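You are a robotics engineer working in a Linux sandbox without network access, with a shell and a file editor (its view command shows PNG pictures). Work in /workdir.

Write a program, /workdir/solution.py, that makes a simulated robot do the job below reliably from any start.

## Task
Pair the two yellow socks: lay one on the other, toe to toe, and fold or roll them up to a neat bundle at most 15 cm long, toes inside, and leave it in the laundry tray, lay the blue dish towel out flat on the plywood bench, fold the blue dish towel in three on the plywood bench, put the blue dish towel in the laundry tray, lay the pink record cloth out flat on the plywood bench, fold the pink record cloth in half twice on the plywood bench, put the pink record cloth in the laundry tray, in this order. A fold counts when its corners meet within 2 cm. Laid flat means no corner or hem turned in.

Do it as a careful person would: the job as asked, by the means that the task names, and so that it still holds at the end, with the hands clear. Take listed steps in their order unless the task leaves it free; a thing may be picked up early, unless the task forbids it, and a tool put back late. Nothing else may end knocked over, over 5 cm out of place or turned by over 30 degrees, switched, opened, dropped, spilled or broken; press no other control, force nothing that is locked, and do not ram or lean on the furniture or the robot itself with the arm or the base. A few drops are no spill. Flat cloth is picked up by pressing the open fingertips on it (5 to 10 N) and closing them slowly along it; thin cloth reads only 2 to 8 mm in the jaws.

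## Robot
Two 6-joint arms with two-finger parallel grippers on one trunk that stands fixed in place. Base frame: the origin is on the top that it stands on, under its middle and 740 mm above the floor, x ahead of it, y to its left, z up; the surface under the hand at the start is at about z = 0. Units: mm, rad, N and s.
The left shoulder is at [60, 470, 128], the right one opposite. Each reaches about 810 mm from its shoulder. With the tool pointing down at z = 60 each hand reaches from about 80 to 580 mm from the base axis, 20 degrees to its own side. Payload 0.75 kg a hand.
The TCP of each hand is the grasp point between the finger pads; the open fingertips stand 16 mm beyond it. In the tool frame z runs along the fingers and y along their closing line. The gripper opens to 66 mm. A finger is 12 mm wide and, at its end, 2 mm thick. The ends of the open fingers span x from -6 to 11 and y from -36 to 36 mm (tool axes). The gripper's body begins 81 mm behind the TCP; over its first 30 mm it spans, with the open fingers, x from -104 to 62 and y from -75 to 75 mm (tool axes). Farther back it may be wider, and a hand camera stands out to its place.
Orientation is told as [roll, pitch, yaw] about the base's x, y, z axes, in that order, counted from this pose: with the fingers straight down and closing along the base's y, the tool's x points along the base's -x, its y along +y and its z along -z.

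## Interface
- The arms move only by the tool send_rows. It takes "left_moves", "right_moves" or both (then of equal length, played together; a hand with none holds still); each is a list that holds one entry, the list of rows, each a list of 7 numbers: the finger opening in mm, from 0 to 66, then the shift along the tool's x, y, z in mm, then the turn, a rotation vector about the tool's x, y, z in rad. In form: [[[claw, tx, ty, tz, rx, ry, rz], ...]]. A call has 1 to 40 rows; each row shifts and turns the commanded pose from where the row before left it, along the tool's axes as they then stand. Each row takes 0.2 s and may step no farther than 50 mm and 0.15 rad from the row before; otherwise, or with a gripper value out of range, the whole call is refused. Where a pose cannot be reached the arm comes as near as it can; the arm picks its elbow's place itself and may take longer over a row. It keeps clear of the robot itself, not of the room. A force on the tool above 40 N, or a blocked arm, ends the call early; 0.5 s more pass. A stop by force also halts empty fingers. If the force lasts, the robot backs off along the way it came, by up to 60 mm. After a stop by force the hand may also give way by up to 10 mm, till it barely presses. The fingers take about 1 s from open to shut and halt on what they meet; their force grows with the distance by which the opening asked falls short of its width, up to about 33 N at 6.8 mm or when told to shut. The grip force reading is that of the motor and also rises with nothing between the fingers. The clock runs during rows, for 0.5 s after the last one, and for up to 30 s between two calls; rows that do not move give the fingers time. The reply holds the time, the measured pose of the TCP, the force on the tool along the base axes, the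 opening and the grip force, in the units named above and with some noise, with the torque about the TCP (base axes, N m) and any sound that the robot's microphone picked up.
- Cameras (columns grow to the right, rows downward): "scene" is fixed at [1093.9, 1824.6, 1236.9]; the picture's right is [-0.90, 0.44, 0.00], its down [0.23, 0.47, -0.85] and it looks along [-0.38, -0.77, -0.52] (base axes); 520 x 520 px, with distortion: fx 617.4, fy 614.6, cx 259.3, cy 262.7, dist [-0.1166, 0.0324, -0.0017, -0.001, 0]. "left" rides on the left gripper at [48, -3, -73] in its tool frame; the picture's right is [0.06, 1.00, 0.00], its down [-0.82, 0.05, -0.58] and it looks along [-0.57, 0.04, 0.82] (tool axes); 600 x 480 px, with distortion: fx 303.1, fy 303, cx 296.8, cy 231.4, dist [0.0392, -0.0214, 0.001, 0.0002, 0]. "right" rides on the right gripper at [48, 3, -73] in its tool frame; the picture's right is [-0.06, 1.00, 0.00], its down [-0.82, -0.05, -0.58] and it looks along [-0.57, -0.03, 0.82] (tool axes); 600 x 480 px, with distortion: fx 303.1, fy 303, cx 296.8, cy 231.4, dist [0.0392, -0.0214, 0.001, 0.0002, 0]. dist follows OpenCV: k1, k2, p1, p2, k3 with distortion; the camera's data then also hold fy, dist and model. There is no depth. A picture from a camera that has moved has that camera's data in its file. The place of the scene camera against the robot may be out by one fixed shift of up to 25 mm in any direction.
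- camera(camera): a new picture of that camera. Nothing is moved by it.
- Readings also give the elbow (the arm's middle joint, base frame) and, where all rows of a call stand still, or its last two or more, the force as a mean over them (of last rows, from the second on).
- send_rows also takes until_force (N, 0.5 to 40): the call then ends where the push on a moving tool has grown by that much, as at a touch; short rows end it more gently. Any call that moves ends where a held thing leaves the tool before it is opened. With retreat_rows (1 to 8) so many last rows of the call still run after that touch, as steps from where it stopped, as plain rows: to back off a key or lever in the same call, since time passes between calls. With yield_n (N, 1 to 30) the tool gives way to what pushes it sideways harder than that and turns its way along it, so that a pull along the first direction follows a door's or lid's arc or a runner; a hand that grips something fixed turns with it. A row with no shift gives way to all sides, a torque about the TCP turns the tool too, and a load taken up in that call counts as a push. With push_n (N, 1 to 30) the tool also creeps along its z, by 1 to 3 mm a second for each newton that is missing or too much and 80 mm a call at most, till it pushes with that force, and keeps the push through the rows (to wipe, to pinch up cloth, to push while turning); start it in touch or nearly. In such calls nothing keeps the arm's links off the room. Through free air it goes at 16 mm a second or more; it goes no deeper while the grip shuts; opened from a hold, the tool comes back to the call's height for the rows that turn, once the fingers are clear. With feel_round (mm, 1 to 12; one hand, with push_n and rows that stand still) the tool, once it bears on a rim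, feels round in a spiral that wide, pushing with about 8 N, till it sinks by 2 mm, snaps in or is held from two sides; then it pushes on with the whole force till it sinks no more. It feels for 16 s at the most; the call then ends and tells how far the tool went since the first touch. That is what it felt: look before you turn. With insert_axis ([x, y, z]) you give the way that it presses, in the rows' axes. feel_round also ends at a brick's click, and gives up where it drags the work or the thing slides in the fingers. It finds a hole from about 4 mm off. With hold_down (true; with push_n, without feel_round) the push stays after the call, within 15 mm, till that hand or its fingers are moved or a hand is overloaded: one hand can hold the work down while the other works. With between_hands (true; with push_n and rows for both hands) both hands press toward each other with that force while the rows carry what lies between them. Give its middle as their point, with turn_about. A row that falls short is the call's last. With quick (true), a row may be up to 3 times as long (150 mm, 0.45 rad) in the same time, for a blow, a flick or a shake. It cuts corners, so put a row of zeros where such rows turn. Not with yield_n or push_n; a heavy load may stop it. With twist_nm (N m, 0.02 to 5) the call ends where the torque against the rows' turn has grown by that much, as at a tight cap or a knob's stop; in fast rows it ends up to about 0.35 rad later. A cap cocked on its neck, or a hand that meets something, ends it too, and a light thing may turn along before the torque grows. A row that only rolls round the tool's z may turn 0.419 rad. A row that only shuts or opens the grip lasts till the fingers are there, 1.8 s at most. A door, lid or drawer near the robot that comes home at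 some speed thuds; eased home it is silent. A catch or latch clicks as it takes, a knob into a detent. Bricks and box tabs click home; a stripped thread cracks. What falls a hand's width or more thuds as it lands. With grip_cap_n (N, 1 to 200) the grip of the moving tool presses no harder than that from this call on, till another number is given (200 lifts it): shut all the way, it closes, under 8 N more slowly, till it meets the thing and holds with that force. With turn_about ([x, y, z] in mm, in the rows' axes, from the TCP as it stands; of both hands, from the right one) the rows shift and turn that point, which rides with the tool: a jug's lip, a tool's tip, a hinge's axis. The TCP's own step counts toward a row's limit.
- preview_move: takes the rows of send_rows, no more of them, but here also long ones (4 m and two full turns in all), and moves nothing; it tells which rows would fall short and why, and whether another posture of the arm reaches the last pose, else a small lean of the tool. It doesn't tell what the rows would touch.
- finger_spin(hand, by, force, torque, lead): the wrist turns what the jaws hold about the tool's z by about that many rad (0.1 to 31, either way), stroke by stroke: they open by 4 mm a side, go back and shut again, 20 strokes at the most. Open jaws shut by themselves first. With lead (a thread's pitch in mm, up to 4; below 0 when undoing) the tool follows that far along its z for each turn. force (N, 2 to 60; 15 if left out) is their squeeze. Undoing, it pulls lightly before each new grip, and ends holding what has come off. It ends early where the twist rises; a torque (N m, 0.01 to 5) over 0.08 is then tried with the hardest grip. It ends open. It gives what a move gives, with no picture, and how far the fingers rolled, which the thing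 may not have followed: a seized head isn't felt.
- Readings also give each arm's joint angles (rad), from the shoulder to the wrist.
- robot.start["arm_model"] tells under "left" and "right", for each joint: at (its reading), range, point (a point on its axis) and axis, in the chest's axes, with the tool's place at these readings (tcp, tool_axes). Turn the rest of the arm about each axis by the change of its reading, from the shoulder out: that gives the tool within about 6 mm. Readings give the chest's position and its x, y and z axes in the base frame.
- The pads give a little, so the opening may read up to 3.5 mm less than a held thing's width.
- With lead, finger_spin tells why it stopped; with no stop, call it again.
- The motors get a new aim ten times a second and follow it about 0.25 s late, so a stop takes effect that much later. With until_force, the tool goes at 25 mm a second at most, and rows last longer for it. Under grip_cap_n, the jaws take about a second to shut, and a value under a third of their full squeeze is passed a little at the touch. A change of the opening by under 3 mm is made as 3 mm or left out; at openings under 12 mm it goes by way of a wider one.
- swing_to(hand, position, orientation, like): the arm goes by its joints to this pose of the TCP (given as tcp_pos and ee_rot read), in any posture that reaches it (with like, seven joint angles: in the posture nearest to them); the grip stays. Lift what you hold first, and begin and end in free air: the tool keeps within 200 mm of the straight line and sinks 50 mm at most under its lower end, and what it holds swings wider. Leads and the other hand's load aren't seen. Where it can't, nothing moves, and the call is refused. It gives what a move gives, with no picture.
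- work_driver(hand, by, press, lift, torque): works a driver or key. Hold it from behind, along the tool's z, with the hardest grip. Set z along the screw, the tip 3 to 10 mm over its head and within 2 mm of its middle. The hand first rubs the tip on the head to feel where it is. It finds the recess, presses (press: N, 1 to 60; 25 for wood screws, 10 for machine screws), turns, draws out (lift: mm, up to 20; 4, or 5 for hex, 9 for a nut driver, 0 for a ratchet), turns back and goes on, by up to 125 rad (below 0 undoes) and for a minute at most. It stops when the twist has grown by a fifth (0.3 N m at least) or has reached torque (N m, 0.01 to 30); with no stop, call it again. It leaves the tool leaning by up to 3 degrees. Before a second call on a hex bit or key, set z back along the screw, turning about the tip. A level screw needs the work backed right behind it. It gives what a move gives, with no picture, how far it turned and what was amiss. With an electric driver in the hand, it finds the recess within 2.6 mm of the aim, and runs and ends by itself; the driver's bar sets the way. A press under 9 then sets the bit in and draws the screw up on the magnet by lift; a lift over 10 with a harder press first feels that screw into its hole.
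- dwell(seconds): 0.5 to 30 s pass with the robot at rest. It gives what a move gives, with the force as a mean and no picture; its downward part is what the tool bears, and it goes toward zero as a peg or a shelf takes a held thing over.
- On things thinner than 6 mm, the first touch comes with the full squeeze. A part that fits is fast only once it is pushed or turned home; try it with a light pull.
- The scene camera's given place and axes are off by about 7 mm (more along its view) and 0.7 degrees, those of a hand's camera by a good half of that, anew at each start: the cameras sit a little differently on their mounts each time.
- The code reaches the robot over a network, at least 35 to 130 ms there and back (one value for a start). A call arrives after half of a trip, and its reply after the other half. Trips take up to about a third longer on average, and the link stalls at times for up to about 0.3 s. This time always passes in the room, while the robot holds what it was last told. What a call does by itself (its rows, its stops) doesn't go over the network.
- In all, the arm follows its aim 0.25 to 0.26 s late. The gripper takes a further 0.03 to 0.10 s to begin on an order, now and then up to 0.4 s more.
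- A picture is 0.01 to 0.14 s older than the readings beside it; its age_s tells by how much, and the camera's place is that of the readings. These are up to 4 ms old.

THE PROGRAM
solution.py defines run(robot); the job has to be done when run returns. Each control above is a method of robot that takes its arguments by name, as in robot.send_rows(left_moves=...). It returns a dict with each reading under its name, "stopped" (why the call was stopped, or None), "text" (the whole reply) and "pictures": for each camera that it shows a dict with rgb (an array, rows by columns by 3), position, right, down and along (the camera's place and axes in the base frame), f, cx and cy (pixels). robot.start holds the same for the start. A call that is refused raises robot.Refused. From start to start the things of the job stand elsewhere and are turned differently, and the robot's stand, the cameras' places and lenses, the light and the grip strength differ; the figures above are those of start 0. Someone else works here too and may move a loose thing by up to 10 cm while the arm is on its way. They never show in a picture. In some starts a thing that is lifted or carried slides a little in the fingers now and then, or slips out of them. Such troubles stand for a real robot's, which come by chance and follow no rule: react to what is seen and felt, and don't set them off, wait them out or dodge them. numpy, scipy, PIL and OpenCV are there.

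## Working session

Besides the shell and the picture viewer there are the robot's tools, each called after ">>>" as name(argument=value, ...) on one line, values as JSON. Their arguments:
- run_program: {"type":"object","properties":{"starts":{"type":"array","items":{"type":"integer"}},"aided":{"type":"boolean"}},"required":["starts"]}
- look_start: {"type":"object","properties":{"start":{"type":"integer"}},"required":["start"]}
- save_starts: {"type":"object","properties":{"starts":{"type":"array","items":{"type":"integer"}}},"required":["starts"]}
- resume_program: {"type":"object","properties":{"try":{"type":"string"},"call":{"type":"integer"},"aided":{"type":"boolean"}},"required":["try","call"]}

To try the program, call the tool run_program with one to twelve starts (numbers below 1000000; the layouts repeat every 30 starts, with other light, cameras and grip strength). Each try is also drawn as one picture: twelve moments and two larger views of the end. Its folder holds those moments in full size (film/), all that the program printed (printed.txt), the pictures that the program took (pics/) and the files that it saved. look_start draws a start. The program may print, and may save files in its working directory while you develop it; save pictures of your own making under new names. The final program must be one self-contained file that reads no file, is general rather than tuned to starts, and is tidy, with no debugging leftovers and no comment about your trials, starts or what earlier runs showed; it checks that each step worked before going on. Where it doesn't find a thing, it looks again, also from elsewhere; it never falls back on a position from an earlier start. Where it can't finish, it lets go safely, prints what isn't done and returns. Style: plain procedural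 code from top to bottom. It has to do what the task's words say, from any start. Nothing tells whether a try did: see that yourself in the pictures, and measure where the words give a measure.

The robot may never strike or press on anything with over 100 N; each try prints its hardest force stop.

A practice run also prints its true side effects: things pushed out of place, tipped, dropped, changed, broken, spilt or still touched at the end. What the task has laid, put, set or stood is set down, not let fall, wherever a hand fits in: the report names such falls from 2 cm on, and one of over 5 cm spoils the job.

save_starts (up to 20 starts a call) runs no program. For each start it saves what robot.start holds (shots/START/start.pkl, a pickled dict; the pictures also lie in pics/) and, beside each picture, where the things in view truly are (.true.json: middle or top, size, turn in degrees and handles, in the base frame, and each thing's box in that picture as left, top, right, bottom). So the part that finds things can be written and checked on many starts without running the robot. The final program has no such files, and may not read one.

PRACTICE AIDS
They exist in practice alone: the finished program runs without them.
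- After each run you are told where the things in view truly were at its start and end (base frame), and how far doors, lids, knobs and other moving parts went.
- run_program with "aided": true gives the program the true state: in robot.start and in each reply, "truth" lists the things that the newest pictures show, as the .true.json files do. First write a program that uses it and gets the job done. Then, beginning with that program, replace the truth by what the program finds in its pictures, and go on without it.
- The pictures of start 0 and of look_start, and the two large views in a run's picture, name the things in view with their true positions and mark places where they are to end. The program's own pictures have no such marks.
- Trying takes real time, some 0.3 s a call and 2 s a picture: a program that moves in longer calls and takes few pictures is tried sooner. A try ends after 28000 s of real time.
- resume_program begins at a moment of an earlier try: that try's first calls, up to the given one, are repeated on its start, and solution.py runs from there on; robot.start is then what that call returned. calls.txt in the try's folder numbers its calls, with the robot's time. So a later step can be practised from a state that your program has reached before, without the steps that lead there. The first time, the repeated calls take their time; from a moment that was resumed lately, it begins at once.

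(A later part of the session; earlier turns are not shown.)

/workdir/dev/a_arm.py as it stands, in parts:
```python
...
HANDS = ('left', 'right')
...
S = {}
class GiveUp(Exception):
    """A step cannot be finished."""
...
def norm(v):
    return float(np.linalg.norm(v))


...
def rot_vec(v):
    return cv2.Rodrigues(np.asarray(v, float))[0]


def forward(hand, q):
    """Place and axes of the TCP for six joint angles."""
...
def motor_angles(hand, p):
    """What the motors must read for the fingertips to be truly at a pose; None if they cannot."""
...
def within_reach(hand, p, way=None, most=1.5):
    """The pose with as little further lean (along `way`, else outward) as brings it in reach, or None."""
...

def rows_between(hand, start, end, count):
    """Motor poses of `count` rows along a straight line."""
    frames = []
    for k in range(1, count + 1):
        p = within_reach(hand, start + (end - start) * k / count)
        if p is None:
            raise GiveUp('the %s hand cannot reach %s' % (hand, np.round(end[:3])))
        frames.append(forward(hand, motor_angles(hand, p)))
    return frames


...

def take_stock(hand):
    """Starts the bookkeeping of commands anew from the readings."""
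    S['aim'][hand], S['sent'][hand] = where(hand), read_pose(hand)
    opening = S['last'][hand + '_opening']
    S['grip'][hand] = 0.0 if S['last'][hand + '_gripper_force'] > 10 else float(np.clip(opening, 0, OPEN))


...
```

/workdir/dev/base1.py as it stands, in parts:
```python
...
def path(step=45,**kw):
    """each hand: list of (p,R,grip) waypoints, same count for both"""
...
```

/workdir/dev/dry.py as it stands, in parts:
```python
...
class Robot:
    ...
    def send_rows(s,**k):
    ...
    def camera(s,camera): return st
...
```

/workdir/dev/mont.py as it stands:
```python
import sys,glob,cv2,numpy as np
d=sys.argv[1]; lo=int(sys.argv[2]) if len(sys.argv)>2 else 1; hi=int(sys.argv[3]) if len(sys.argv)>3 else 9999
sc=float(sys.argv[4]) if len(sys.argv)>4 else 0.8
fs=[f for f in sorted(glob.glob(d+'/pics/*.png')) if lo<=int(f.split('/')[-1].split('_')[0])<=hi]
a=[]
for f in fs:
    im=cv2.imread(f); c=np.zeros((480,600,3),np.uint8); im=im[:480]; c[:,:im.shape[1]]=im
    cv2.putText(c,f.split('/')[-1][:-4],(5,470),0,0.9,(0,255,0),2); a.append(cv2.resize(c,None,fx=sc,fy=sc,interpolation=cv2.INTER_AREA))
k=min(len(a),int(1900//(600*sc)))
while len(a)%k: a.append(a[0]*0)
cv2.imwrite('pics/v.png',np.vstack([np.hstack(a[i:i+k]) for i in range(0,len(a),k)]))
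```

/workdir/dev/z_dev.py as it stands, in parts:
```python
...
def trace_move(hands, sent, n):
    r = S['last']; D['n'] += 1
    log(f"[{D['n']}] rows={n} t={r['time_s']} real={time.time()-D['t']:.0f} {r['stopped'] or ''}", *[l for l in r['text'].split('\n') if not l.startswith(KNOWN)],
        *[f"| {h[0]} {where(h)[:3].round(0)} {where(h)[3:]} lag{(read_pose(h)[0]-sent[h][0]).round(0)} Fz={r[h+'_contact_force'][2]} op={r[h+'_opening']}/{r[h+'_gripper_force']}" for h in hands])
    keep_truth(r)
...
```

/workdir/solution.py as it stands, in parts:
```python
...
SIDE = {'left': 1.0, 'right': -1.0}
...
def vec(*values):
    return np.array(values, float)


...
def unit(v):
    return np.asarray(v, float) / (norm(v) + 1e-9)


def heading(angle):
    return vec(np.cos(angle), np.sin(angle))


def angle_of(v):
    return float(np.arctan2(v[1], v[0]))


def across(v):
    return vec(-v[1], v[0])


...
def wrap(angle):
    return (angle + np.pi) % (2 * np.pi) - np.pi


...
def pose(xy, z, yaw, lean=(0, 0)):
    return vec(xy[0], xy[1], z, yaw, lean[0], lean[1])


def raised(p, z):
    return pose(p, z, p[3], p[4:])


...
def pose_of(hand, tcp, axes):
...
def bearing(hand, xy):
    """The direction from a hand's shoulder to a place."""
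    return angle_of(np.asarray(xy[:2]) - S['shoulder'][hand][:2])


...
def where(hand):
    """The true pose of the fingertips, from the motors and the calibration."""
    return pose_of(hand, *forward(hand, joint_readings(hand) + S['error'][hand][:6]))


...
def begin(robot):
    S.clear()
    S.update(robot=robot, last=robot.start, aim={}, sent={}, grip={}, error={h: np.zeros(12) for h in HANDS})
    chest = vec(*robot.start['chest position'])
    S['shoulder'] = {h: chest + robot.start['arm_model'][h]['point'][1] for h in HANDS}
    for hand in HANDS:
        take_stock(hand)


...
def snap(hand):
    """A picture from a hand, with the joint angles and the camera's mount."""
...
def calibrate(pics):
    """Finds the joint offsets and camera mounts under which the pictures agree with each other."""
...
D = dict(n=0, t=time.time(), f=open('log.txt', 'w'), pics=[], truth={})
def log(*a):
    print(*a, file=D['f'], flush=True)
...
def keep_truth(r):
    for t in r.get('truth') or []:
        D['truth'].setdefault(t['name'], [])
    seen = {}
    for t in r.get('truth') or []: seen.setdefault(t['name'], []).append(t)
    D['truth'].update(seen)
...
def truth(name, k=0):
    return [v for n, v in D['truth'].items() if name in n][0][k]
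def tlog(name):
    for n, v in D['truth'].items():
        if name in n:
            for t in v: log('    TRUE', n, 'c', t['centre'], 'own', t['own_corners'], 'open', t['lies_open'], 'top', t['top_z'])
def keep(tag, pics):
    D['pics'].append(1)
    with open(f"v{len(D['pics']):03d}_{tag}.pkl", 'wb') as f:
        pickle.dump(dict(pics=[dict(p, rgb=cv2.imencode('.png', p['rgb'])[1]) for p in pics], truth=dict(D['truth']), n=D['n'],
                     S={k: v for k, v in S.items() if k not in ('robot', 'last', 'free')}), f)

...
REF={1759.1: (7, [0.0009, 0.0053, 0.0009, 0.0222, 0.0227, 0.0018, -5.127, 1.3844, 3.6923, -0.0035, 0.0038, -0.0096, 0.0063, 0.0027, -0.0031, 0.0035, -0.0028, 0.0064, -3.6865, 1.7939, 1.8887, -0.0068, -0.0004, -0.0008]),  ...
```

```bash
cd /workdir; tail -12 runs/008_start7/log.txt | cut -c1-250; tail -12 runs/008_start3/log.txt | cut -c1-250; ls runs/008_start9/pics | head -40; head -c 1500 runs/008_start9/calls.txt
```

```text
    move({h: pose((550, 20 + SIDE[h] * w), 300, Y[h]) for h in HANDS}, {h: pose((300, 20 + SIDE[h] * w), 50, Y[h]) for h in HANDS}, {h: pose((200, 20 + SIDE[h] * w), 12, Y[h]) for h in HANDS})
    ~~~~^^^^^^^^^^^^^^^^^^^^^^^^^^^^^^^^^^^^^^^^^^^^^^^^^^^^^^^^^^^^^^^^^^^^^^^^^^^^^^^^^^^^^^^^^^^^^^^^^^^^^^^^^^^^^^^^^^^^^^^^^^^^^^^^^^^^^^^^^^^^^^^^^^^^^^^^^^^^^^^^^^^^^^^^^^^^^^^^^^^^^^^^
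  File "solution.py", line 208, in move
    S['last'] = S['robot'].send_rows(**part, **({'quick': True} if quick else {}))
                ~~~~~~~~~~~~~~~~~~~~^^^^^^^^^^^^^^^^^^^^^^^^^^^^^^^^^^^^^^^^^^^^^^
           ~~~~~~~~~~~~^^
Refused: row 1 steps farther than a row can; nothing moved

    else: move({h: raised(T[h], 12) for h in HANDS})
          ~~~~^^^^^^^^^^^^^^^^^^^^^^^^^^^^^^^^^^^^^^
  File "solution.py", line 208, in move
    S['last'] = S['robot'].send_rows(**part, **({'quick': True} if quick else {}))
                ~~~~~~~~~~~~~~~~~~~~^^^^^^^^^^^^^^^^^^^^^^^^^^^^^^^^^^^^^^^^^^^^^^
           ~~~~~~~~~~~~^^
Refused: row 1 steps farther than a row can; nothing moved

000_left.json
000_left.png
000_right.json
000_right.png
000_scene.json
000_scene.png
013_right.json
013_right.png
018_left.json
018_left.png
019_right.json
019_right.png
026_left.json
026_left.png
027_right.json
027_right.png
030_scene.json
030_scene.png
035_left.json
035_left.png
036_right.json
036_right.png
042_left.json
042_left.png
043_right.json
043_right.png
048_left.json
048_left.png
049_right.json
049_right.png
056_left.json
056_left.png
057_right.json
057_right.png
060_scene.json
060_scene.png
065_left.json
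065_left.png
066_right.json
066_right.png
1 1.6 s send_rows
2 2.9 s send_rows
3 10.5 s send_rows
4 12.0 s send_rows
5 18.0 s send_rows
6 20.4 s send_rows
7 21.6 s send_rows
8 25.9 s send_rows
9 27.3 s send_rows
10 27.5 s camera
11 34.5 s send_rows
12 36.4 s send_rows
13 38.5 s send_rows
14 38.6 s camera
15 38.8 s camera
16 40.9 s send_rows
17 42.1 s send_rows
18 44.8 s send_rows
19 46.2 s send_rows
20 46.4 s camera
21 46.5 s camera
22 51.4 s send_rows
23 51.5 s camera
24 56.6 s send_rows
25 58.6 s send_rows
26 60.5 s send_rows
27 60.6 s camera
28 60.8 s camera
29 63.0 s send_rows
30 64.2 s send_rows
31 65.7 s send_rows
32 67.2 s send_rows
33 67.4 s camera
34 67.5 s camera
35 68.6 s send_rows
36 70.8 s send_rows
37 72.7 s send_rows
38 72.8 s camera
39 73.0 s camera
40 75.0 s send_rows
41 76.2 s send_rows
42 80.9 s send_rows
43 82.3 s send_rows
44 82.5 s camera
45 82.6 s camera
46 88.0 s send_rows
47 88.1 s camera
48 92.8 s send_rows
49 94.8 s send_rows
50 96.7 s send_rows
51 96.8 s camera
52 97.0 s camera
```

```bash
cd /workdir; python3 dev/mont.py runs/008_start9 13 70 0.6; python3 -c "
import json
d=json.load(open('shots/9/pics/000_scene.true.json'))
for t in (d if isinstance(d,list) else d.get('things',d)): print(t)
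" | cut -c1-900; grep TRUE runs/008_start9/log.txt | cut -c1-250
```

```text
{'name': 'wash tray', 'top': [444.0, 451.0, 4.0], 'size': [314.0, 344.0], 'yaw': 97.0}
{'name': 'yellow sock', 'centre': [315.0, 40.0, 3.0], 'corners': [[280.0, 232.0, 2.0], [348.0, -123.0, 3.0], [407.0, -118.0, 6.0], [353.0, 213.0, 6.0]], 'top_z': 10.0, 'own_corners': [[404.0, -123.0, 6.0], [235.0, 13.0, 2.0], [280.0, 232.0, 2.0], [353.0, 213.0, 6.0]], 'lies_open': 1.0, 'neck': [333.0, 16.0, 2.0], 'box': [223, 272, 274, 292]}
{'name': 'yellow sock', 'centre': [212.0, 234.0, 14.0], 'corners': [[162.0, 191.0, 8.0], [243.0, 168.0, 3.0], [283.0, 239.0, 2.0], [171.0, 280.0, 11.0]], 'top_z': 43.0, 'own_corners': [[172.0, 271.0, 8.0], [256.0, 197.0, 1.0], [283.0, 239.0, 2.0], [257.0, 182.0, 13.0]], 'lies_open': 0.38, 'neck': [178.0, 231.0, 22.0], 'box': [206, 262, 241, 276]}
{'name': 'blue dish towel', 'centre': [578.0, -303.0, 24.0], 'corners': [[531.0, -438.0, 14.0], [550.0, -447.0, 1.0], [622.0, -230.0, 2.0], [518.0, -180.0, 1.0]], 'top_z': 71.0, 'own_corners': [[550.0, -447.0, 1.0], [510.0, -336.0, 1.0], [518.0, -180.0, 1.0], [544.0, -315.0, 45.0]], 'lies_open': 0.21, 'box': [306, 277, 362, 316]}
{'name': 'plywood bench', 'top': [310.0, 50.0, 0.0], 'size': [1190.0, 790.0], 'yaw': 90.0}
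{'name': 'pink record cloth', 'centre': [341.0, -262.0, 16.0], 'corners': [[321.0, -154.0, 16.0], [308.0, -345.0, 15.0], [390.0, -341.0, 1.0], [395.0, -155.0, 1.0]], 'top_z': 61.0, 'own_corners': [[390.0, -341.0, 1.0], [353.0, -278.0, 1.0], [363.0, -149.0, 1.0], [358.0, -271.0, 32.0]], 'lies_open': 0.26, 'box': [234, 282, 270, 308]}
{'name': 'laundry tray', 'centre': [444.0, 451.0, 18.0], 'size': [320.0, 350.0, 35.0], 'yaw': 97.0, 'tilt': 0, 'foot_top_z': [0.0, 35.0], 'box': [237, 252, 332, 272]}
{'name': 'teal mailer left inner wall', 'centre': [300.0, -428.0, -168.0], 'handles': [[300.0, -449.0, -168.0]], 'moves': 'turns', 'axis': [-1.0, 0.0, 0.0], 'pivot': [300.0, -399.0, -168.0], 'now': 0.0, 'shut_open': [90.0, 0.0], 'box': [217, 369, 253, 378]}
{'name': 'teal mailer left front ear', 'centre': [381.0, -353.0, -168.0], 'handles': [[377.0, -370.0, -168.0]], 'moves': 'turns', 'axis': [-1.0, 0.0, 0.0], 'pivot': [383.0, -330.0, -168.0], 'now': -0.0, 'shut_open': [90.0, 0.0], 'box': [256, 363, 275, 368]}
{'name': 'teal mailer left wall top', 'centre': [300.0, -396.0, -168.0], 'moves': 'turns', 'axis': [-1.0, 0.0, 0.0], 'pivot': [300.0, -392.0, -168.0], 'now': 0.0, 'shut_open': [90.0, 0.0], 'box': [218, 368, 253, 370]}
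{'name': 'teal mailer left outer wall', 'centre': [300.0, -363.0, -168.0], 'moves': 'turns', 'axis': [-1.0, 0.0, 0.0], 'pivot': [300.0, -333.0, -168.0], 'now': -0.0, 'shut_open': [90.0, 0.0], 'box': [217, 362, 255, 370]}
{'name': 'teal mailer left back ear', 'centre': [219.0, -353.0, -168.0], 'handles': [[223.0, -370.0, -168.0]], 'moves': 'turns', 'axis': [-1.0, 0.0, 0.0], 'pivot': [217.0, -330.0, -168.0], 'now': 0.0, 'shut_open': [90.0, 0.0], 'box': [199, 362, 218, 368]}
{'name': 'teal mailer front wall', 'centre': [382.0, -250.0, -168.0], 'moves': 'turns', 'axis': [0.0, -1.0, 0.0], 'pivot': [352.0, -250.0, -168.0], 'now': 0.0, 'shut_open': [90.0, 0.0], 'box': [255, 347, 275, 363]}
{'name': 'teal mailer', 'centre': [300.0, -250.0, -168.0], 'size': [166.0, 105.0, 3.0], 'yaw': 90.0, 'tilt': 0, 'foot_top_z': [-170.0, -167.0], 'box': [218, 346, 256, 363]}
    TRUE blue dish towel c [399.0, -4.0, 11.0] own [[542.0, -147.0, 1.0], [486.0, -57.0, 2.0], [247.0, 149.0, 8.0], [304.0, 25.0, 1.0]] open 0.3 top 47.0
    TRUE blue dish towel c [552.0, -26.0, 325.0] own [[572.0, -93.0, 145.0], [607.0, -58.0, 150.0], [538.0, 96.0, 396.0], [546.0, -24.0, 407.0]] open 0.15 top 442.0
    TRUE blue dish towel c [345.0, 12.0, 9.0] own [[517.0, -121.0, 1.0], [521.0, 81.0, 3.0], [203.0, 120.0, 3.0], [198.0, -55.0, 3.0]] open 0.55 top 38.0
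    TRUE blue dish towel c [345.0, 11.0, 9.0] own [[517.0, -121.0, 1.0], [521.0, 81.0, 3.0], [193.0, 141.0, 1.0], [198.0, -55.0, 2.0]] open 0.56 top 38.0
    TRUE blue dish towel c [562.0, 42.0, 279.0] own [[575.0, -41.0, 59.0], [584.0, 130.0, 105.0], [541.0, 81.0, 415.0], [546.0, -31.0, 391.0]] open 0.09 top 441.0
    TRUE blue dish towel c [343.0, 26.0, 10.0] own [[521.0, -55.0, 1.0], [516.0, 104.0, 2.0], [189.0, 105.0, 13.0], [198.0, -39.0, 7.0]] open 0.54 top 50.0
```

View /workdir/pics/v.png

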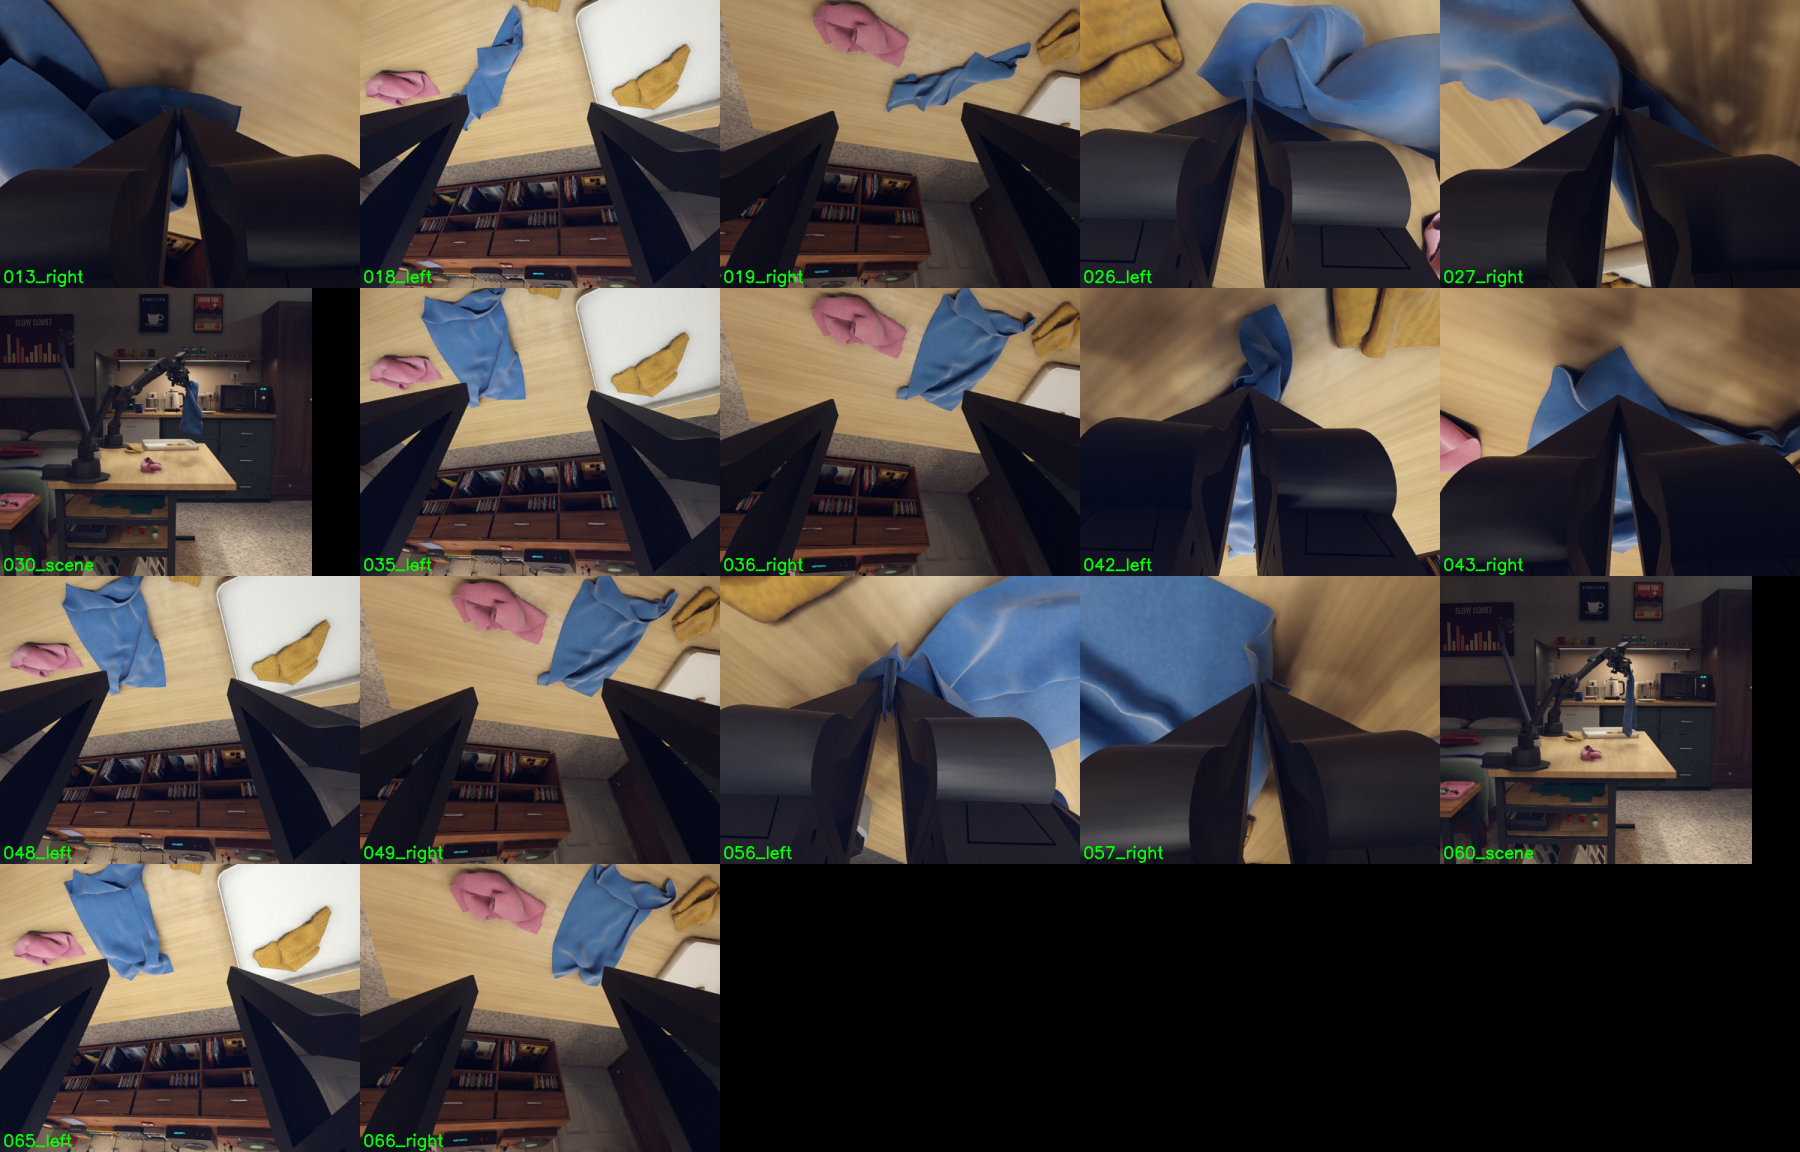

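```bash
cd /workdir; python3 - <<'E'
s=open('dev/a_arm.py').read()
a=s.index('def rows_between'); b=s.index('def take_stock')
s=s[:a]+'''def motor_frame(hand, p):
    """What the TCP must read for the fingertips to be at a pose, leaning more if need be."""
    near = within_reach(hand, p)
    if near is None:
        raise GiveUp('the %s hand cannot reach %s' % (hand, np.round(p[:3])))
    return forward(hand, motor_angles(hand, near))


def step_between(a, b):
    return np.r_[a[1].T @ (b[0] - a[0]), cv2.Rodrigues(a[1].T @ b[1])[0].ravel()]


def split(a, b, parts):
    """The step from one frame to another, as so many rows."""
    turn = step_between(a, b)[3:] / parts
    frames = [(a[0] + (b[0] - a[0]) * k / parts, a[1] @ rot_vec(turn * k)) for k in range(parts + 1)]
    return [step_between(u, v) for u, v in zip(frames, frames[1:])]


def move(*legs, **options):
    """Plays legs one after the other; returns False if the robot stopped on the way.

    A leg is a dict: under a hand's name its next pose, 'grip' the openings by hand,
    'speed' in mm/s and 'rows' the least number of rows.
    """
    hands = [h for h in HANDS if any(h in leg or h in leg.get('grip', {}) for leg in legs)]
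    if any(leg.get('speed', 0) > 245 for leg in legs):
        options['quick'] = True
    longest, widest = (148, 0.44) if 'quick' in options else (49, 0.147)
    rows = {h: [] for h in hands}
    aim, sent, grip = dict(S['aim']), dict(S['sent']), dict(S['grip'])
    for leg in legs:
        goal = {h: leg.get(h, aim[h]) for h in hands}
        opening = {h: leg.get('grip', {}).get(h, grip[h]) for h in hands}
        way = max(norm(goal[h][:3] - aim[h][:3]) for h in hands)
        turn = max(norm(goal[h][3:] - aim[h][3:]) for h in hands)
        count = int(max(leg.get('rows', 1), np.ceil(way / (0.2 * leg.get('speed', 230))), np.ceil(1.1 * turn / widest)))
        for share in np.arange(1, count + 1) / count:
            frame = {h: motor_frame(h, aim[h] + share * (goal[h] - aim[h])) if h in leg else sent[h] for h in hands}
            steps = [step_between(sent[h], frame[h]) for h in hands]
            parts = 1 + int(max(max(norm(s[:3]) / longest, norm(s[3:]) / widest) for s in steps))
            for h in hands:
                width = grip[h] + share * (opening[h] - grip[h])
                rows[h] += [np.round(np.r_[width, s], 6).tolist() for s in split(sent[h], frame[h], parts)]
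                sent[h] = frame[h]
        aim.update(goal)
        grip.update(opening)
    for first in range(0, len(rows[hands[0]]), 40):
        S['last'] = S['robot'].send_rows(**{h + '_moves': [rows[h][first:first + 40]] for h in hands}, **options)
        trace_move(hands, sent, len(rows[hands[0]]))  #DEV
        if S['last']['stopped'] or 'out of reach' in S['last']['text']:
            for h in hands:
                take_stock(h)
            return False
    S['aim'], S['sent'], S['grip'] = aim, sent, grip
    return True


'''+s[b:]
open('dev/a_arm.py','w').write(s)
E
cat dev/dry.py; grep -h -i -E "stop|left the|reach|measured" runs/00[78]_start*/log.txt | cut -c1-420 | head -20
```

```text
"""dry run against a kinematic stand-in, to catch crashes"""
import sys,pickle,json,os,numpy as np,runpy
from scipy.spatial.transform import Rotation as Rot
s=sys.argv[1]; st=pickle.load(open(f'/workdir/shots/{s}/start.pkl','rb'))
st['truth']=json.load(open(f'/workdir/shots/{s}/pics/000_scene.true.json'))['things']
os.makedirs('/tmp/dry',exist_ok=True); os.chdir('/tmp/dry')
g=runpy.run_path('/workdir/solution.py'); G=g['run'].__globals__
R0=np.diag([-1.,1,-1])
class Robot:
    Refused=RuntimeError
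    def __init__(s): s.start=st; s.r=dict(st,text='')
    def send_rows(s,**k):
        r=dict(s.r)
        for h in ('left','right'):
            for row in k.get(h+'_moves',[[]])[0]:
                m=3 if k.get('quick') else 1
                assert np.linalg.norm(row[1:4])<=50*m and np.linalg.norm(row[4:])<=0.15*m and 0<=row[0]<=66,row
                R=Rot.from_euler('xyz',r[h+'_ee_rot']).as_matrix()@R0; p=r[h+'_tcp_pos']+R@row[1:4]; R=R@Rot.from_rotvec(row[4:]).as_matrix()
                r[h+'_tcp_pos']=p; r[h+'_ee_rot']=Rot.from_matrix(R@R0).as_euler('xyz'); q=G['inverse'](h,p,R); q[[0,3,5]]*=-G['SIDE'][h]
                r[h+'_joint angles']=np.insert(q,2,0); r[h+'_opening']=row[0]
        r['time_s']=round(r['time_s']+0.55+0.2*len(k.get('left_moves',k.get('right_moves'))[0]),1); s.r=r; return r
    def camera(s,camera): return st
g['run'](Robot())
[7] rows=12 t=13.0 real=67 stopped in row 4 (right hand): the held thing left the tool; the commanded pose is now the measured one stopped in row 4 (right hand): the held thing left the tool; the commanded pose is now the measured one | l [544. 214.  86.] [-0.49 -0.03  0.01] lag[  15.   -9. -314.] Fz=1.2 op=3.4/24.2 | r [ 526. -224.   84.] [ 0.49 -0.03 -0.03] lag[   9.    2. -315.] Fz=1.6 op=0.8/0.0
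[18] rows=20 t=47.6 real=246 stopped in row 20 (left hand): the held thing left the tool; the commanded pose is now the measured one stopped in row 20 (left hand): the held thing left the tool; the commanded pose is now the measured one | l [203. 160.   1.] [-1.02  0.    0.02] lag[ 2.  2. -5.] Fz=-0.1 op=0.0/17.7 | r [212. -98.  -1.] [ 0.34  0.02 -0.01] lag[12. -0. -7.] Fz=1.4 op=0.0/0.0
[24] rows=4 t=54.9 real=263 stopped in row 4 (left hand): the force on the tool passed its limit at 40 N (the readings are from after the stop); the commanded pose is now the measured one stops so far: 1, the hardest at 40 N stopped in row 4 (left hand): the force on the tool passed its limit at 40 N (the readings are from after the stop); the commanded pose is now the measured one | l [215. 178.   1.] [-0.78  0.   -
[25] rows=1 t=56.3 real=267  stops so far: 1, the hardest at 40 N | l [215. 178.   1.] [-0.78  0.01 -0.01] lag[ 0. -0.  0.] Fz=2.8 op=13.3/22.0 | r [449.  95.   7.] [0.77 0.33 0.33] lag[ 0. -0.  0.] Fz=-0.7 op=0.0/17.5
[26] rows=22 t=61.4 real=285  stops so far: 1, the hardest at 40 N | l [599. 159. 393.] [-0.78  0.81 -0.48] lag[-1.  1. -5.] Fz=-6.0 op=13.3/22.5 | r [ 597. -108.  410.] [0.77 0.89 0.62] lag[ -3. -10.  10.] Fz=-5.7 op=0.0/17.0
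[27] rows=20 t=66.1 real=305  stops so far: 1, the hardest at 40 N | l [200. 160.   1.] [-0.78 -0.01  0.01] lag[ 0.  2. -5.] Fz=-2.6 op=12.9/22.1 | r [202. -98.   4.] [ 0.78  0.01 -0.  ] lag[ 1. -1. -2.] Fz=-2.7 op=0.0/17.3
[28] rows=4 t=68.2 real=311  stops so far: 1, the hardest at 40 N | l [199. 161.  72.] [-0.78 -0.01  0.02] lag[-0.  4. -8.] Fz=-3.5 op=30.0/0.1 | r [203. -99.  76.] [ 0.78  0.01 -0.01] lag[ 2. -2. -4.] Fz=-3.6 op=30.0/0.0
[29] rows=6 t=70.0 real=313  stops so far: 1, the hardest at 40 N | l [272. 230. 400.] [-0.35  0.09 -0.11] lag[-1.  3. -0.] Fz=-7.3 op=66.1/0.0 | r [ 266. -231.  407.] [0.35 0.11 0.13] lag[-7. -5.  6.] Fz=-6.7 op=66.1/0.0
[29] rows=6 t=64.3 real=252 stopped in row 5 (left hand): the held thing left the tool; the commanded pose is now the measured one stopped in row 5 (left hand): the held thing left the tool; the commanded pose is now the measured one | l [311. 148.   1.] [-0.92  0.01 -0.02] lag[-2. -9. 11.] Fz=3.4 op=9.3/6.4 | r [337. -22.   3.] [0.31 0.03 0.01] lag[ 5.  3. 13.] Fz=0.5 op=10.4/0.1
[38] rows=7 t=73.0 real=275  left hand out of reach, approached as far as the arm can: row 7 (row 7: the arm would meet the other arm; short by 25.0 mm and 0.0 rad) | l [313. 167.  46.] [-2.35 -0.    0.02] lag[ 9. 13. 26.] Fz=-5.2 op=44.9/0.0 | r [316.   7.  39.] [1.66 0.02 0.03] lag[10.  1. 19.] Fz=10.9 op=45.5/0.0
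[41] rows=4 t=84.1 real=322 stopped in row 4 (right hand): the held thing left the tool; the commanded pose is now the measured one stopped in row 4 (right hand): the held thing left the tool; the commanded pose is now the measured one | l [304. 168.  36.] [-2.38 -0.02  0.04] lag[  1.  13. -23.] Fz=1.9 op=3.5/6.2 | r [305.  -3.  34.] [ 1.67 -0.02 -0.04] lag[ -2.  -8. -25.] Fz=0.4 op=0.0/14.3
RES two (45, 15, 0, 6, 6) [False False] {'left': 'err=[10.  5.] z=2 F=18.5 slide=[-0. -1.] op=9.0/22.5 dt=7.8 -> 3.5/6.2 STOP', 'right': 'err=[ 4. -8.] z=-2 F=20.3 slide=[ 1. -1.] op=0.0/13.6 dt=7.8 -> 0.0/14.3 STOP'}
[44] rows=1 t=85.1 real=327  left hand out of reach, approached as far as the arm can: row 1 (row 1: the arm would meet the other arm; short by 12.0 mm and 0.017 rad) | l [312. 167.  24.] [-2.37 -0.01  0.02] lag[ 9. 12. 12.] Fz=1.2 op=4.1/2.3 | r [313.   3.  21.] [1.66 0.   0.  ] lag[ 7. -2.  9.] Fz=3.2 op=0.0/13.3
[46] rows=7 t=87.8 real=334  right hand out of reach, approached as far as the arm can: row 1 (row 1: the arm would meet the other arm; short by 29.0 mm and 0.017 rad) | l [307. 170. 104.] [-2.38 -0.03  0.05] lag[  33.  -60. -297.] Fz=-8.1 op=50.5/0.1 | r [311.   5.  98.] [1.66 0.01 0.01] lag[  36.  236. -302.] Fz=1.7 op=50.2/0.0
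[40] rows=6 t=71.4 real=238 stopped in row 1 (left hand): the held thing left the tool; the commanded pose is now the measured one stopped in row 1 (left hand): the held thing left the tool; the commanded pose is now the measured one | l [278. 119.  -4.] [-0.4   0.01  0.02] lag[53. 28.  6.] Fz=3.8 op=48.1/0.7 | r [335. -18.   6.] [ 0.01  0.04 -0.01] lag[ 34. -18.  16.] Fz=1.3 op=49.8/0.1
[18] rows=6 t=45.9 real=176 stopped in row 2 (left hand): the held thing left the tool; the commanded pose is now the measured one stopped in row 2 (left hand): the held thing left the tool; the commanded pose is now the measured one | l [306. 129.   0.] [-2.42  0.02 -0.02] lag[ 7. -6.  7.] Fz=4.3 op=28.2/1.8 | r [448.  10.   8.] [-0.17  0.26 -0.04] lag[ 3.  0. 14.] Fz=-1.2 op=27.5/0.0
```

```bash
cd /workdir; cat > dev/c_hand.py <<'E'

# ---------------------------------------------------------------- looking round and calibrating

SURVEY = [(0.15, -0.15, 1.45, 0, 1.85, 0.15), (0.2, -0.5, 2.0, 0, 1.2, -0.3), (0.7, 0.1, 1.5, 0, 1.55, 0.6),
          (0.5, 0.1, 0.9, 0, 2.1, -0.8), (0.85, 0.15, 0.65, 0, 2.05, 0), (0.6, 0.35, 0.9, 0, 1.9, 0.9),
          (0.6, 0.12, 0.92, 0.7, 1.87, 0.98)]


def posture(hand, q):
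    """The pose for joint angles of the right arm, mirrored for the left."""
    return pose_of(hand, *forward(hand, np.array(q) * ([-1, 1, 1, -1, 1, -1] if hand == 'left' else 1)))


def survey():
    pics = []
    for q in SURVEY:
        move({**{h: posture(h, q) for h in HANDS}, 'speed': 500}, {'rows': 1})
        pics += [snap(h) for h in HANDS]
    calibrate(pics)
    return pics


def stance(hand, xy, yaw, z=0.0):
    """A pose in reach with the closing line level and as nearly square to `yaw` as can be."""
    out = bearing(hand, xy)
    off = wrap(2 * (yaw - out)) / 2
    for share in np.linspace(1, 0, 11):
        found = within_reach(hand, pose(xy, z, out + share * off), heading(out + share * off), 0.75 + 0.25 * (1 - share))
        if found is not None:
            return found
    raise GiveUp('the %s hand cannot reach %s' % (hand, np.round(xy)))
E
cat > dev/x_common.py <<'E'

import traceback
def run(robot):
    try: main(robot)
    except Exception: log(traceback.format_exc()); print('crashed, see log')
def setup(robot):
    begin(robot); keep_truth(robot.start)
    s = REF[round(float(robot.start['pictures']['scene']['position'][0]), 1)]
    t = time.process_time(); pics = survey(); keep('survey', pics); log('CAL', S['error'], time.process_time() - t)
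    return s
def other(h): return HANDS[1 - HANDS.index(h)]
def corners(name): return np.array(truth(name)['own_corners'])
def xy(t): return vec(*t[:2])
def overview(tag, name):
    move({**{h: raised(S['aim'][h], max(120, S['aim'][h][2])) for h in HANDS}, 'speed': 400}, {**{h: posture(h, SURVEY[-1]) for h in HANDS}, 'grip': dict(left=66, right=66), 'speed': 500}, {'rows': 1})
    pics = [snap(h) for h in HANDS]; keep(tag, pics); log('RES', tag); tlog(name)
    return pics
def state(h): return f"{S['last'][h+'_opening']}/{S['last'][h+'_gripper_force']}"
def close(hands, how):
    for attempt in range(3):
        op = {h: S['grip'][h] for h in hands}
        if how == 0: good = move({'grip': {h: 0 for h in hands}})
        if how == 1: good = move({**{h: S['aim'][h] + [0, 0, 3, 0, 0, 0] for h in hands}, 'grip': {h: 0 for h in hands}, 'rows': 6}, {'rows': 2})
        if how == 2: good = move({'grip': {h: 0 for h in hands}}, grip_cap_n=40)
        if how == 3: good = move({'grip': {h: min(16, op[h]) for h in hands}, 'rows': 2}, {'grip': {h: 0 for h in hands}})
        if good: break
def pinch(T, op=50, how=0, force=9, pics=False, top=0):
    move({**{h: raised(p, max(90, min(S['aim'][h][2], 150))) for h, p in T.items()}, 'grip': {h: op for h in T}, 'speed': 450}, {**{h: raised(p, 18 + top) for h, p in T.items()}, 'speed': 300})
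    A = {h: p - np.r_[(where(h) - p)[:2], 0, 0, 0, 0] for h, p in T.items()}
    z = {h: -6 for h in T}; n = 0
    for n in range(1, 5):
        move({**{h: raised(p, z[h]) for h, p in A.items()}, 'speed': 100}, {'rows': 1})
        f = {h: S['last'][h + '_contact_force'][2] for h in T}
        if all(v > force - 3 for v in f.values()): break
        z = {h: z[h] - (5 if f[h] <= force - 3 else 0) for h in T}
    if pics: keep('pressed', [snap(h) for h in T])
    t = S['last']['time_s']; p0 = {h: where(h)[:3] for h in T}
    close(list(T), how)
    info = {h: f"err={(p0[h][:2]-T[h][:2]).round(0)} z={p0[h][2]:.0f}/{z[h]} F={f[h]} slide={(where(h)[:2]-p0[h][:2]).round(0)} {state(h)} dt={S['last']['time_s']-t:.1f}" for h in T}
    good = move({**{h: raised(p, 60) for h, p in T.items()}, 'speed': 100})
    if not good: move({**{h: raised(p, 60) for h, p in T.items()}, 'grip': {h: 0 for h in T}, 'speed': 100})
    for h in T: info[h] += f" -> {state(h)} {'' if good else 'STOP'}"
    keep('lifted', [snap(h) for h in T])
    log('RES pinch', op, how, info)
    return {h: S['last'][h + '_opening'] > 0.6 for h in T}
def go(*legs):
    for i in range(3):
        if move(*legs): return True
        log('RES stopped', S['last']['stopped'], [state(h) for h in HANDS])
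        return False
def release(hands, op=45, away=None):
    move({'grip': {h: op for h in hands}}, {**{h: raised(S['aim'][h], 90) for h in hands}, 'speed': 150})
E
cat > dev/x3.py <<'E'

def tip_pose(h, tip, d, inset, turn):
    return stance(h, tip + inset * d, angle_of(d) + 1.57 + turn)
def trail(h, top, run_=290, drop=235):
    s = SIDE[h]; yaw = -s * 0.9
    go({h: raised(S['aim'][h], top - 120), 'speed': 350}, {h: pose((280, -s * 70), top, yaw), 'speed': 300}, {'rows': 2}, {h: pose((280, s * (run_ - 70)), top - drop, yaw)})
    g = other(h)
    move({g: pose((285, -s * 140), 230, s * 1.0), 'grip': {g: 66}, 'speed': 500}, {'rows': 1}); keep('trail', [snap(g)])
def park(h): move({h: pose((300, SIDE[h] * 400), 300, 0), 'grip': {h: 66}, 'speed': 500})
def get_tip(g, name, V, pick):
    for n in range(3):
        C = corners(name); i = pick(C); d = unit(xy(truth(name)['centre']) - C[i, :2])
        op, inset, turn, how = V
        ok = pinch({g: tip_pose(g, C[i, :2], d, inset + 8 * n, turn)}, op, how, pics=True)
        C2 = corners(name); log('RES tip', i, V, ok, C[i], '->', C2[i], 'hand', where(g)[:3].round(0))
        if ok[g]: return i
        release([g]); snap(g)
    raise GiveUp('tip')
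def lay(w, direction, L, yaws, near, far):
    a, b = (near, far) if direction > 0 else (far, near)
    a -= direction * 20
    P = lambda x, z: {h: pose((x, Y0 + SIDE[h] * w), z, yaws[h]) for h in HANDS}
    go(P((S['aim']['left'][0] + a) / 2, L * 0.8), P(a, L + 15), {'rows': 2})
    S['robot'].camera(camera='scene'); snap('left')
    log('RES held', [(where(h)[:3].round(0), S['last'][h + '_contact_force'], state(h)) for h in HANDS])
    go(P(a + direction * 40, L - 15), P(b - direction * 60, 45), {**{h: stance(h, (b, Y0 + SIDE[h] * w), yaws[h], 2) for h in HANDS}, 'speed': 120})
Y0 = 40
def cloth(name, k, V):
    blue = name == 'blue'
    park('left')
    p = xy(truth(name)['centre']) + (vec(-20, 60) if k % 2 else 0)
    pinch({'right': stance('right', p, bearing('right', p))}, 50, V[3], top=60)
    trail('right', 430 if blue else 380, 320, 290); tlog(name)
    a = get_tip('left', name, V, lambda C: np.argmax(C[:, 1] - C[:, 2]))
    go({'left': pose((280, 120), 300, -0.9)}); move({'grip': dict(right=60)}); park('right')
    trail('left', 500 if blue else 460); tlog(name)
    c = get_tip('right', name, V, lambda C: np.argmin(C[:, 1] + C[:, 2]))
    P = lambda x, w, z: {h: pose((x, Y0 + SIDE[h] * w), z, -SIDE[h] * 0.9) for h in HANDS}
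    go(P(250, 140, 280))
    for w in range(170 if blue else 140, 280, 10):
        go(P(250, w, 280)); gap = where('left')[1] - where('right')[1]
        log('RES stretch', 2 * w, round(gap), [S['last'][h + '_contact_force'][1] for h in HANDS], [state(h) for h in HANDS])
        if 2 * w - gap > 22: break
    w = gap / 2; snap('left'); snap('right'); S['robot'].camera(camera='scene'); tlog(name)
    go(P(190, w, 260), P(230, w, 200), P(440, w, 40)); release(['right'])
    move({'right': pose((290, -60), 260, 0.9), 'grip': dict(right=66), 'speed': 500}, {'rows': 1}); keep('diag', [snap('right')]); tlog(name)
    C = corners(name); size = sorted(norm(C[i] - C[a]) for i in range(4))
    b = get_tip('right', name, V, lambda C: np.argsort([norm(C[i] - C[a]) for i in range(4)])[1])
    W, L = (280, 400) if blue else (size[1] + 5, size[2] + 5); log('RES size', size)
    yaws = dict(left=-0.4, right=0.4)
    lay(W / 2 - V[1] * 0.7 - 3, -1, L, yaws, 170 + 15, 170 + L); release(HANDS)
    overview('laid', name)
    for it in range(3):
        V = VS[(k + it + 1) % len(VS)]; op, inset, turn, how = V
        C = corners(name)[:, :2]; direction = 1 if it % 2 == 0 else -1
        ids = sorted(np.argsort(-direction * C[:, 0])[:2], key=lambda i: -C[i, 1])
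        e = unit(C[ids[1]] - C[ids[0]]); n = -across(e) * direction
        D_ = dict(left=unit(n + e), right=unit(n - e))
        T = {h: tip_pose(h, C[i], D_[h], inset, turn) for h, i in zip(HANDS, ids)}
        ok = pinch(T, op, how, pics=True); log('RES two', V, ok); tlog(name)
        if all(ok.values()):
            lay(W / 2 - inset * 0.7, direction, L, {h: T[h][3] for h in HANDS}, 170 + 15, 170 + L - 15)
        else: move({h: raised(T[h], 3) for h in HANDS})
        release(HANDS, op); overview('laid', name)
def socks(k, V):
    park('right')
    def sock(i): return sorted(D['truth']['yellow sock'], key=lambda t: norm(xy(t['centre']) - FLAT))[i]
    FLAT = xy(max(D['truth']['yellow sock'], key=lambda t: t['lies_open'])['centre'])
    def ends(t): C = np.array(t['own_corners']); return np.array([C[0], C[2:].mean(0)]), C[1], vec(*t['neck'])
    # the flat sock first: both ends, stretch, lay it near
    E, heel, neck = ends(sock(0)); op, inset, turn, how = V
    ids = np.argsort(-E[:, 1])
    T = {h: tip_pose(h, E[i, :2], unit(neck[:2] - E[i, :2]), inset + 5, turn) for h, i in zip(HANDS, ids)}
    ok = pinch(T, op, how, pics=True); tlog('sock')
    side = np.sign(heel[0] - E[:, 0].mean()); X = 470
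    go({h: raised(T[h], 150) for h in HANDS}); S['robot'].camera(camera='scene'); snap('left'); tlog('sock')
    shift = vec(X - E[:, 0].mean(), 30 - E[:, 1].mean())
    F = {h: stance(h, T[h][:2] + shift, T[h][3]) for h in HANDS}
    go({h: raised(F[h], 130) + [side * 70, 0, 0, 0, 0, 0] for h in HANDS}, {h: raised(F[h], 40) + [side * 30, 0, 0, 0, 0, 0] for h in HANDS}, {**{h: raised(F[h], 3) for h in HANDS}, 'speed': 100})
    release(HANDS, op); overview('moved', 'sock'); FLAT = vec(X, 30)
    park('right')
    E2, _, _ = ends(sock(1)); p = xy(sock(1)['centre']) if k % 2 else E2[k // 2 % 2, :2] + 20 * unit(xy(sock(1)['centre']) - E2[k // 2 % 2, :2])
    pinch({'left': stance('left', p, bearing('left', p))}, 50, how, top=40)
    go({'left': raised(S['aim']['left'], 300)}, {'left': pose((250, -70), 420, -0.9)}, {'rows': 2}); S['robot'].camera(camera='scene'); tlog('sock')
    go({'left': pose((250, 270), 60, -0.9)}, {'left': pose((250, 290), 5, -0.9)}); release(['left']); overview('trailed', 'sock')
    for it in range(2):
        h = HANDS[1 - it]; s = SIDE[h]; park(other(h))
        E2, _, nk = ends(sock(1)); i = np.argmax(s * E2[:, 1])
        pinch({h: tip_pose(h, E2[i, :2], unit(nk[:2] - E2[i, :2]), inset + 5, turn)}, op, how)
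        go({h: pose((250, 30), 330, S['aim'][h][3])}, {h: pose((250, 30 - s * 150), 410, S['aim'][h][3])}, {'rows': 2}); S['robot'].camera(camera='scene'); tlog('sock')
        go({h: pose((250, 30 + s * 170), 60, S['aim'][h][3])}, {h: pose((250, 30 + s * 200), 4, S['aim'][h][3])}); release([h], op); overview('trailed', 'sock')
    # fold the flat one
    E, heel, neck = ends(sock(0)); h = HANDS[int(E[0, 1] < E[1, 1])]; park(other(h))
    d = unit(neck[:2] - E[0, :2]); leg = unit(E[1, :2] - neck[:2]); foot = norm(neck[:2] - E[0, :2])
    T = tip_pose(h, E[0, :2], d, inset + 5, turn); pinch({h: T}, op, how)
    goal = neck[:2] + leg * (foot - inset - 25); F = stance(h, goal, T[3] + wrap(angle_of(leg) - angle_of(d)))
    arc = [{h: raised(T + (F - T) * (1 - np.cos(a)) / 2, 12 + 0.75 * foot * np.sin(a))} for a in np.linspace(0, np.pi, 7)[1:]]
    go(*arc); release([h], op); overview('folded', 'sock')
VS = [(50, 25, 0, 0), (50, 25, 1.57, 1), (36, 18, 0, 2), (36, 18, 1.57, 3), (66, 22, 1.57, 0), (50, 12, 0, 1)]
def main(robot):
    s = setup(robot); k = s // 3
    if s % 3 == 0: cloth('blue', k, VS[k])
    if s % 3 == 1: cloth('pink', k, VS[k])
    if s % 3 == 2: socks(k, VS[k])
E
cat > dev/build.py <<'E'
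import sys,pickle,numpy as np,glob,os,json
parts=sys.argv[1:]
src=''.join(open(f'/workdir/dev/{p}.py').read() for p in parts)
if not os.path.exists('/workdir/dev/ref.json'):
    ref={round(float(pickle.load(open(f'/workdir/shots/{s}/start.pkl','rb'))['pictures']['scene']['position'][0]),1):s for s in range(30)}
    assert len(ref)==30; open('/workdir/dev/ref.json','w').write(repr(ref))
open('/workdir/solution.py','w').write(src+'\nREF='+open('/workdir/dev/ref.json').read()+'\n')
E
sed -i "s/r\[h+'_opening'\]=row\[0\]/r[h+'_opening']=max(row[0],2); r[h+'_contact_force']=[0,0,10]/" dev/dry.py
sed -i "s/^g\['run'\]/G['calibrate']=lambda p:None\ng['run']/" dev/dry.py
python3 dev/build.py a_arm b_cam c_hand z_dev x_common x3; for s in 0 1 2 3 4 5 8 11; do python3 dev/dry.py $s; tail -2 /tmp/dry/log.txt | cut -c1-200; grep -c . /tmp/dry/log.txt; grep -o " t=[0-9.]*" /tmp/dry/log.txt | tail -1; done
```

```text
crashed, see log
<run_path>.GiveUp: the left hand cannot reach [ 529. -202.]

50
 t=23.0
crashed, see log
<run_path>.GiveUp: the left hand cannot reach [ 300. -299.]

148
 t=91.8
crashed, see log
<run_path>.GiveUp: the right hand cannot reach [570. 125.]

120
 t=80.6
crashed, see log
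<run_path>.GiveUp: the left hand cannot reach [ 529. -202.]

50
 t=24.6
crashed, see log
<run_path>.GiveUp: the left hand cannot reach [ 373. -329.]

127
 t=80.0
    TRUE yellow sock c [524.0, 21.0, 3.0] own [[427.0, 178.0, 6.0], [602.0, 54.0, 2.0], [572.0, -168.0, 3.0], [498.0, -154.0, 6.0]] open 1.0 top 10.0
    TRUE yellow sock c [117.0, 182.0, 14.0] own [[78.0, 221.0, 8.0], [160.0, 144.0, 1.0], [188.0, 186.0, 2.0], [160.0, 129.0, 13.0]] open 0.37 top 43.0
115
 t=95.8
crashed, see log
<run_path>.GiveUp: the right hand cannot reach [564. 141.]

120
 t=82.1
    TRUE yellow sock c [265.0, 73.0, 3.0] own [[343.0, 241.0, 6.0], [184.0, 96.0, 2.0], [241.0, -121.0, 3.0], [312.0, -97.0, 6.0]] open 1.0 top 10.0
    TRUE yellow sock c [164.0, 257.0, 14.0] own [[121.0, 291.0, 8.0], [212.0, 225.0, 1.0], [234.0, 270.0, 2.0], [214.0, 210.0, 13.0]] open 0.38 top 43.0
115
 t=91.0
```

```bash
cd /workdir; sed -i 's/X = 470/X = 420/; s/pose((250, -70), 420/pose((220, -70), 420/; s/pose((250, 270), 60/pose((220, 250), 60/; s/pose((250, 290), 5/pose((220, 270), 5/; s/pose((250, 30/pose((220, 30/g' dev/x3.py; python3 dev/build.py a_arm b_cam c_hand z_dev x_common x3; python3 dev/dry.py 5
```

```text
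(no output)
```

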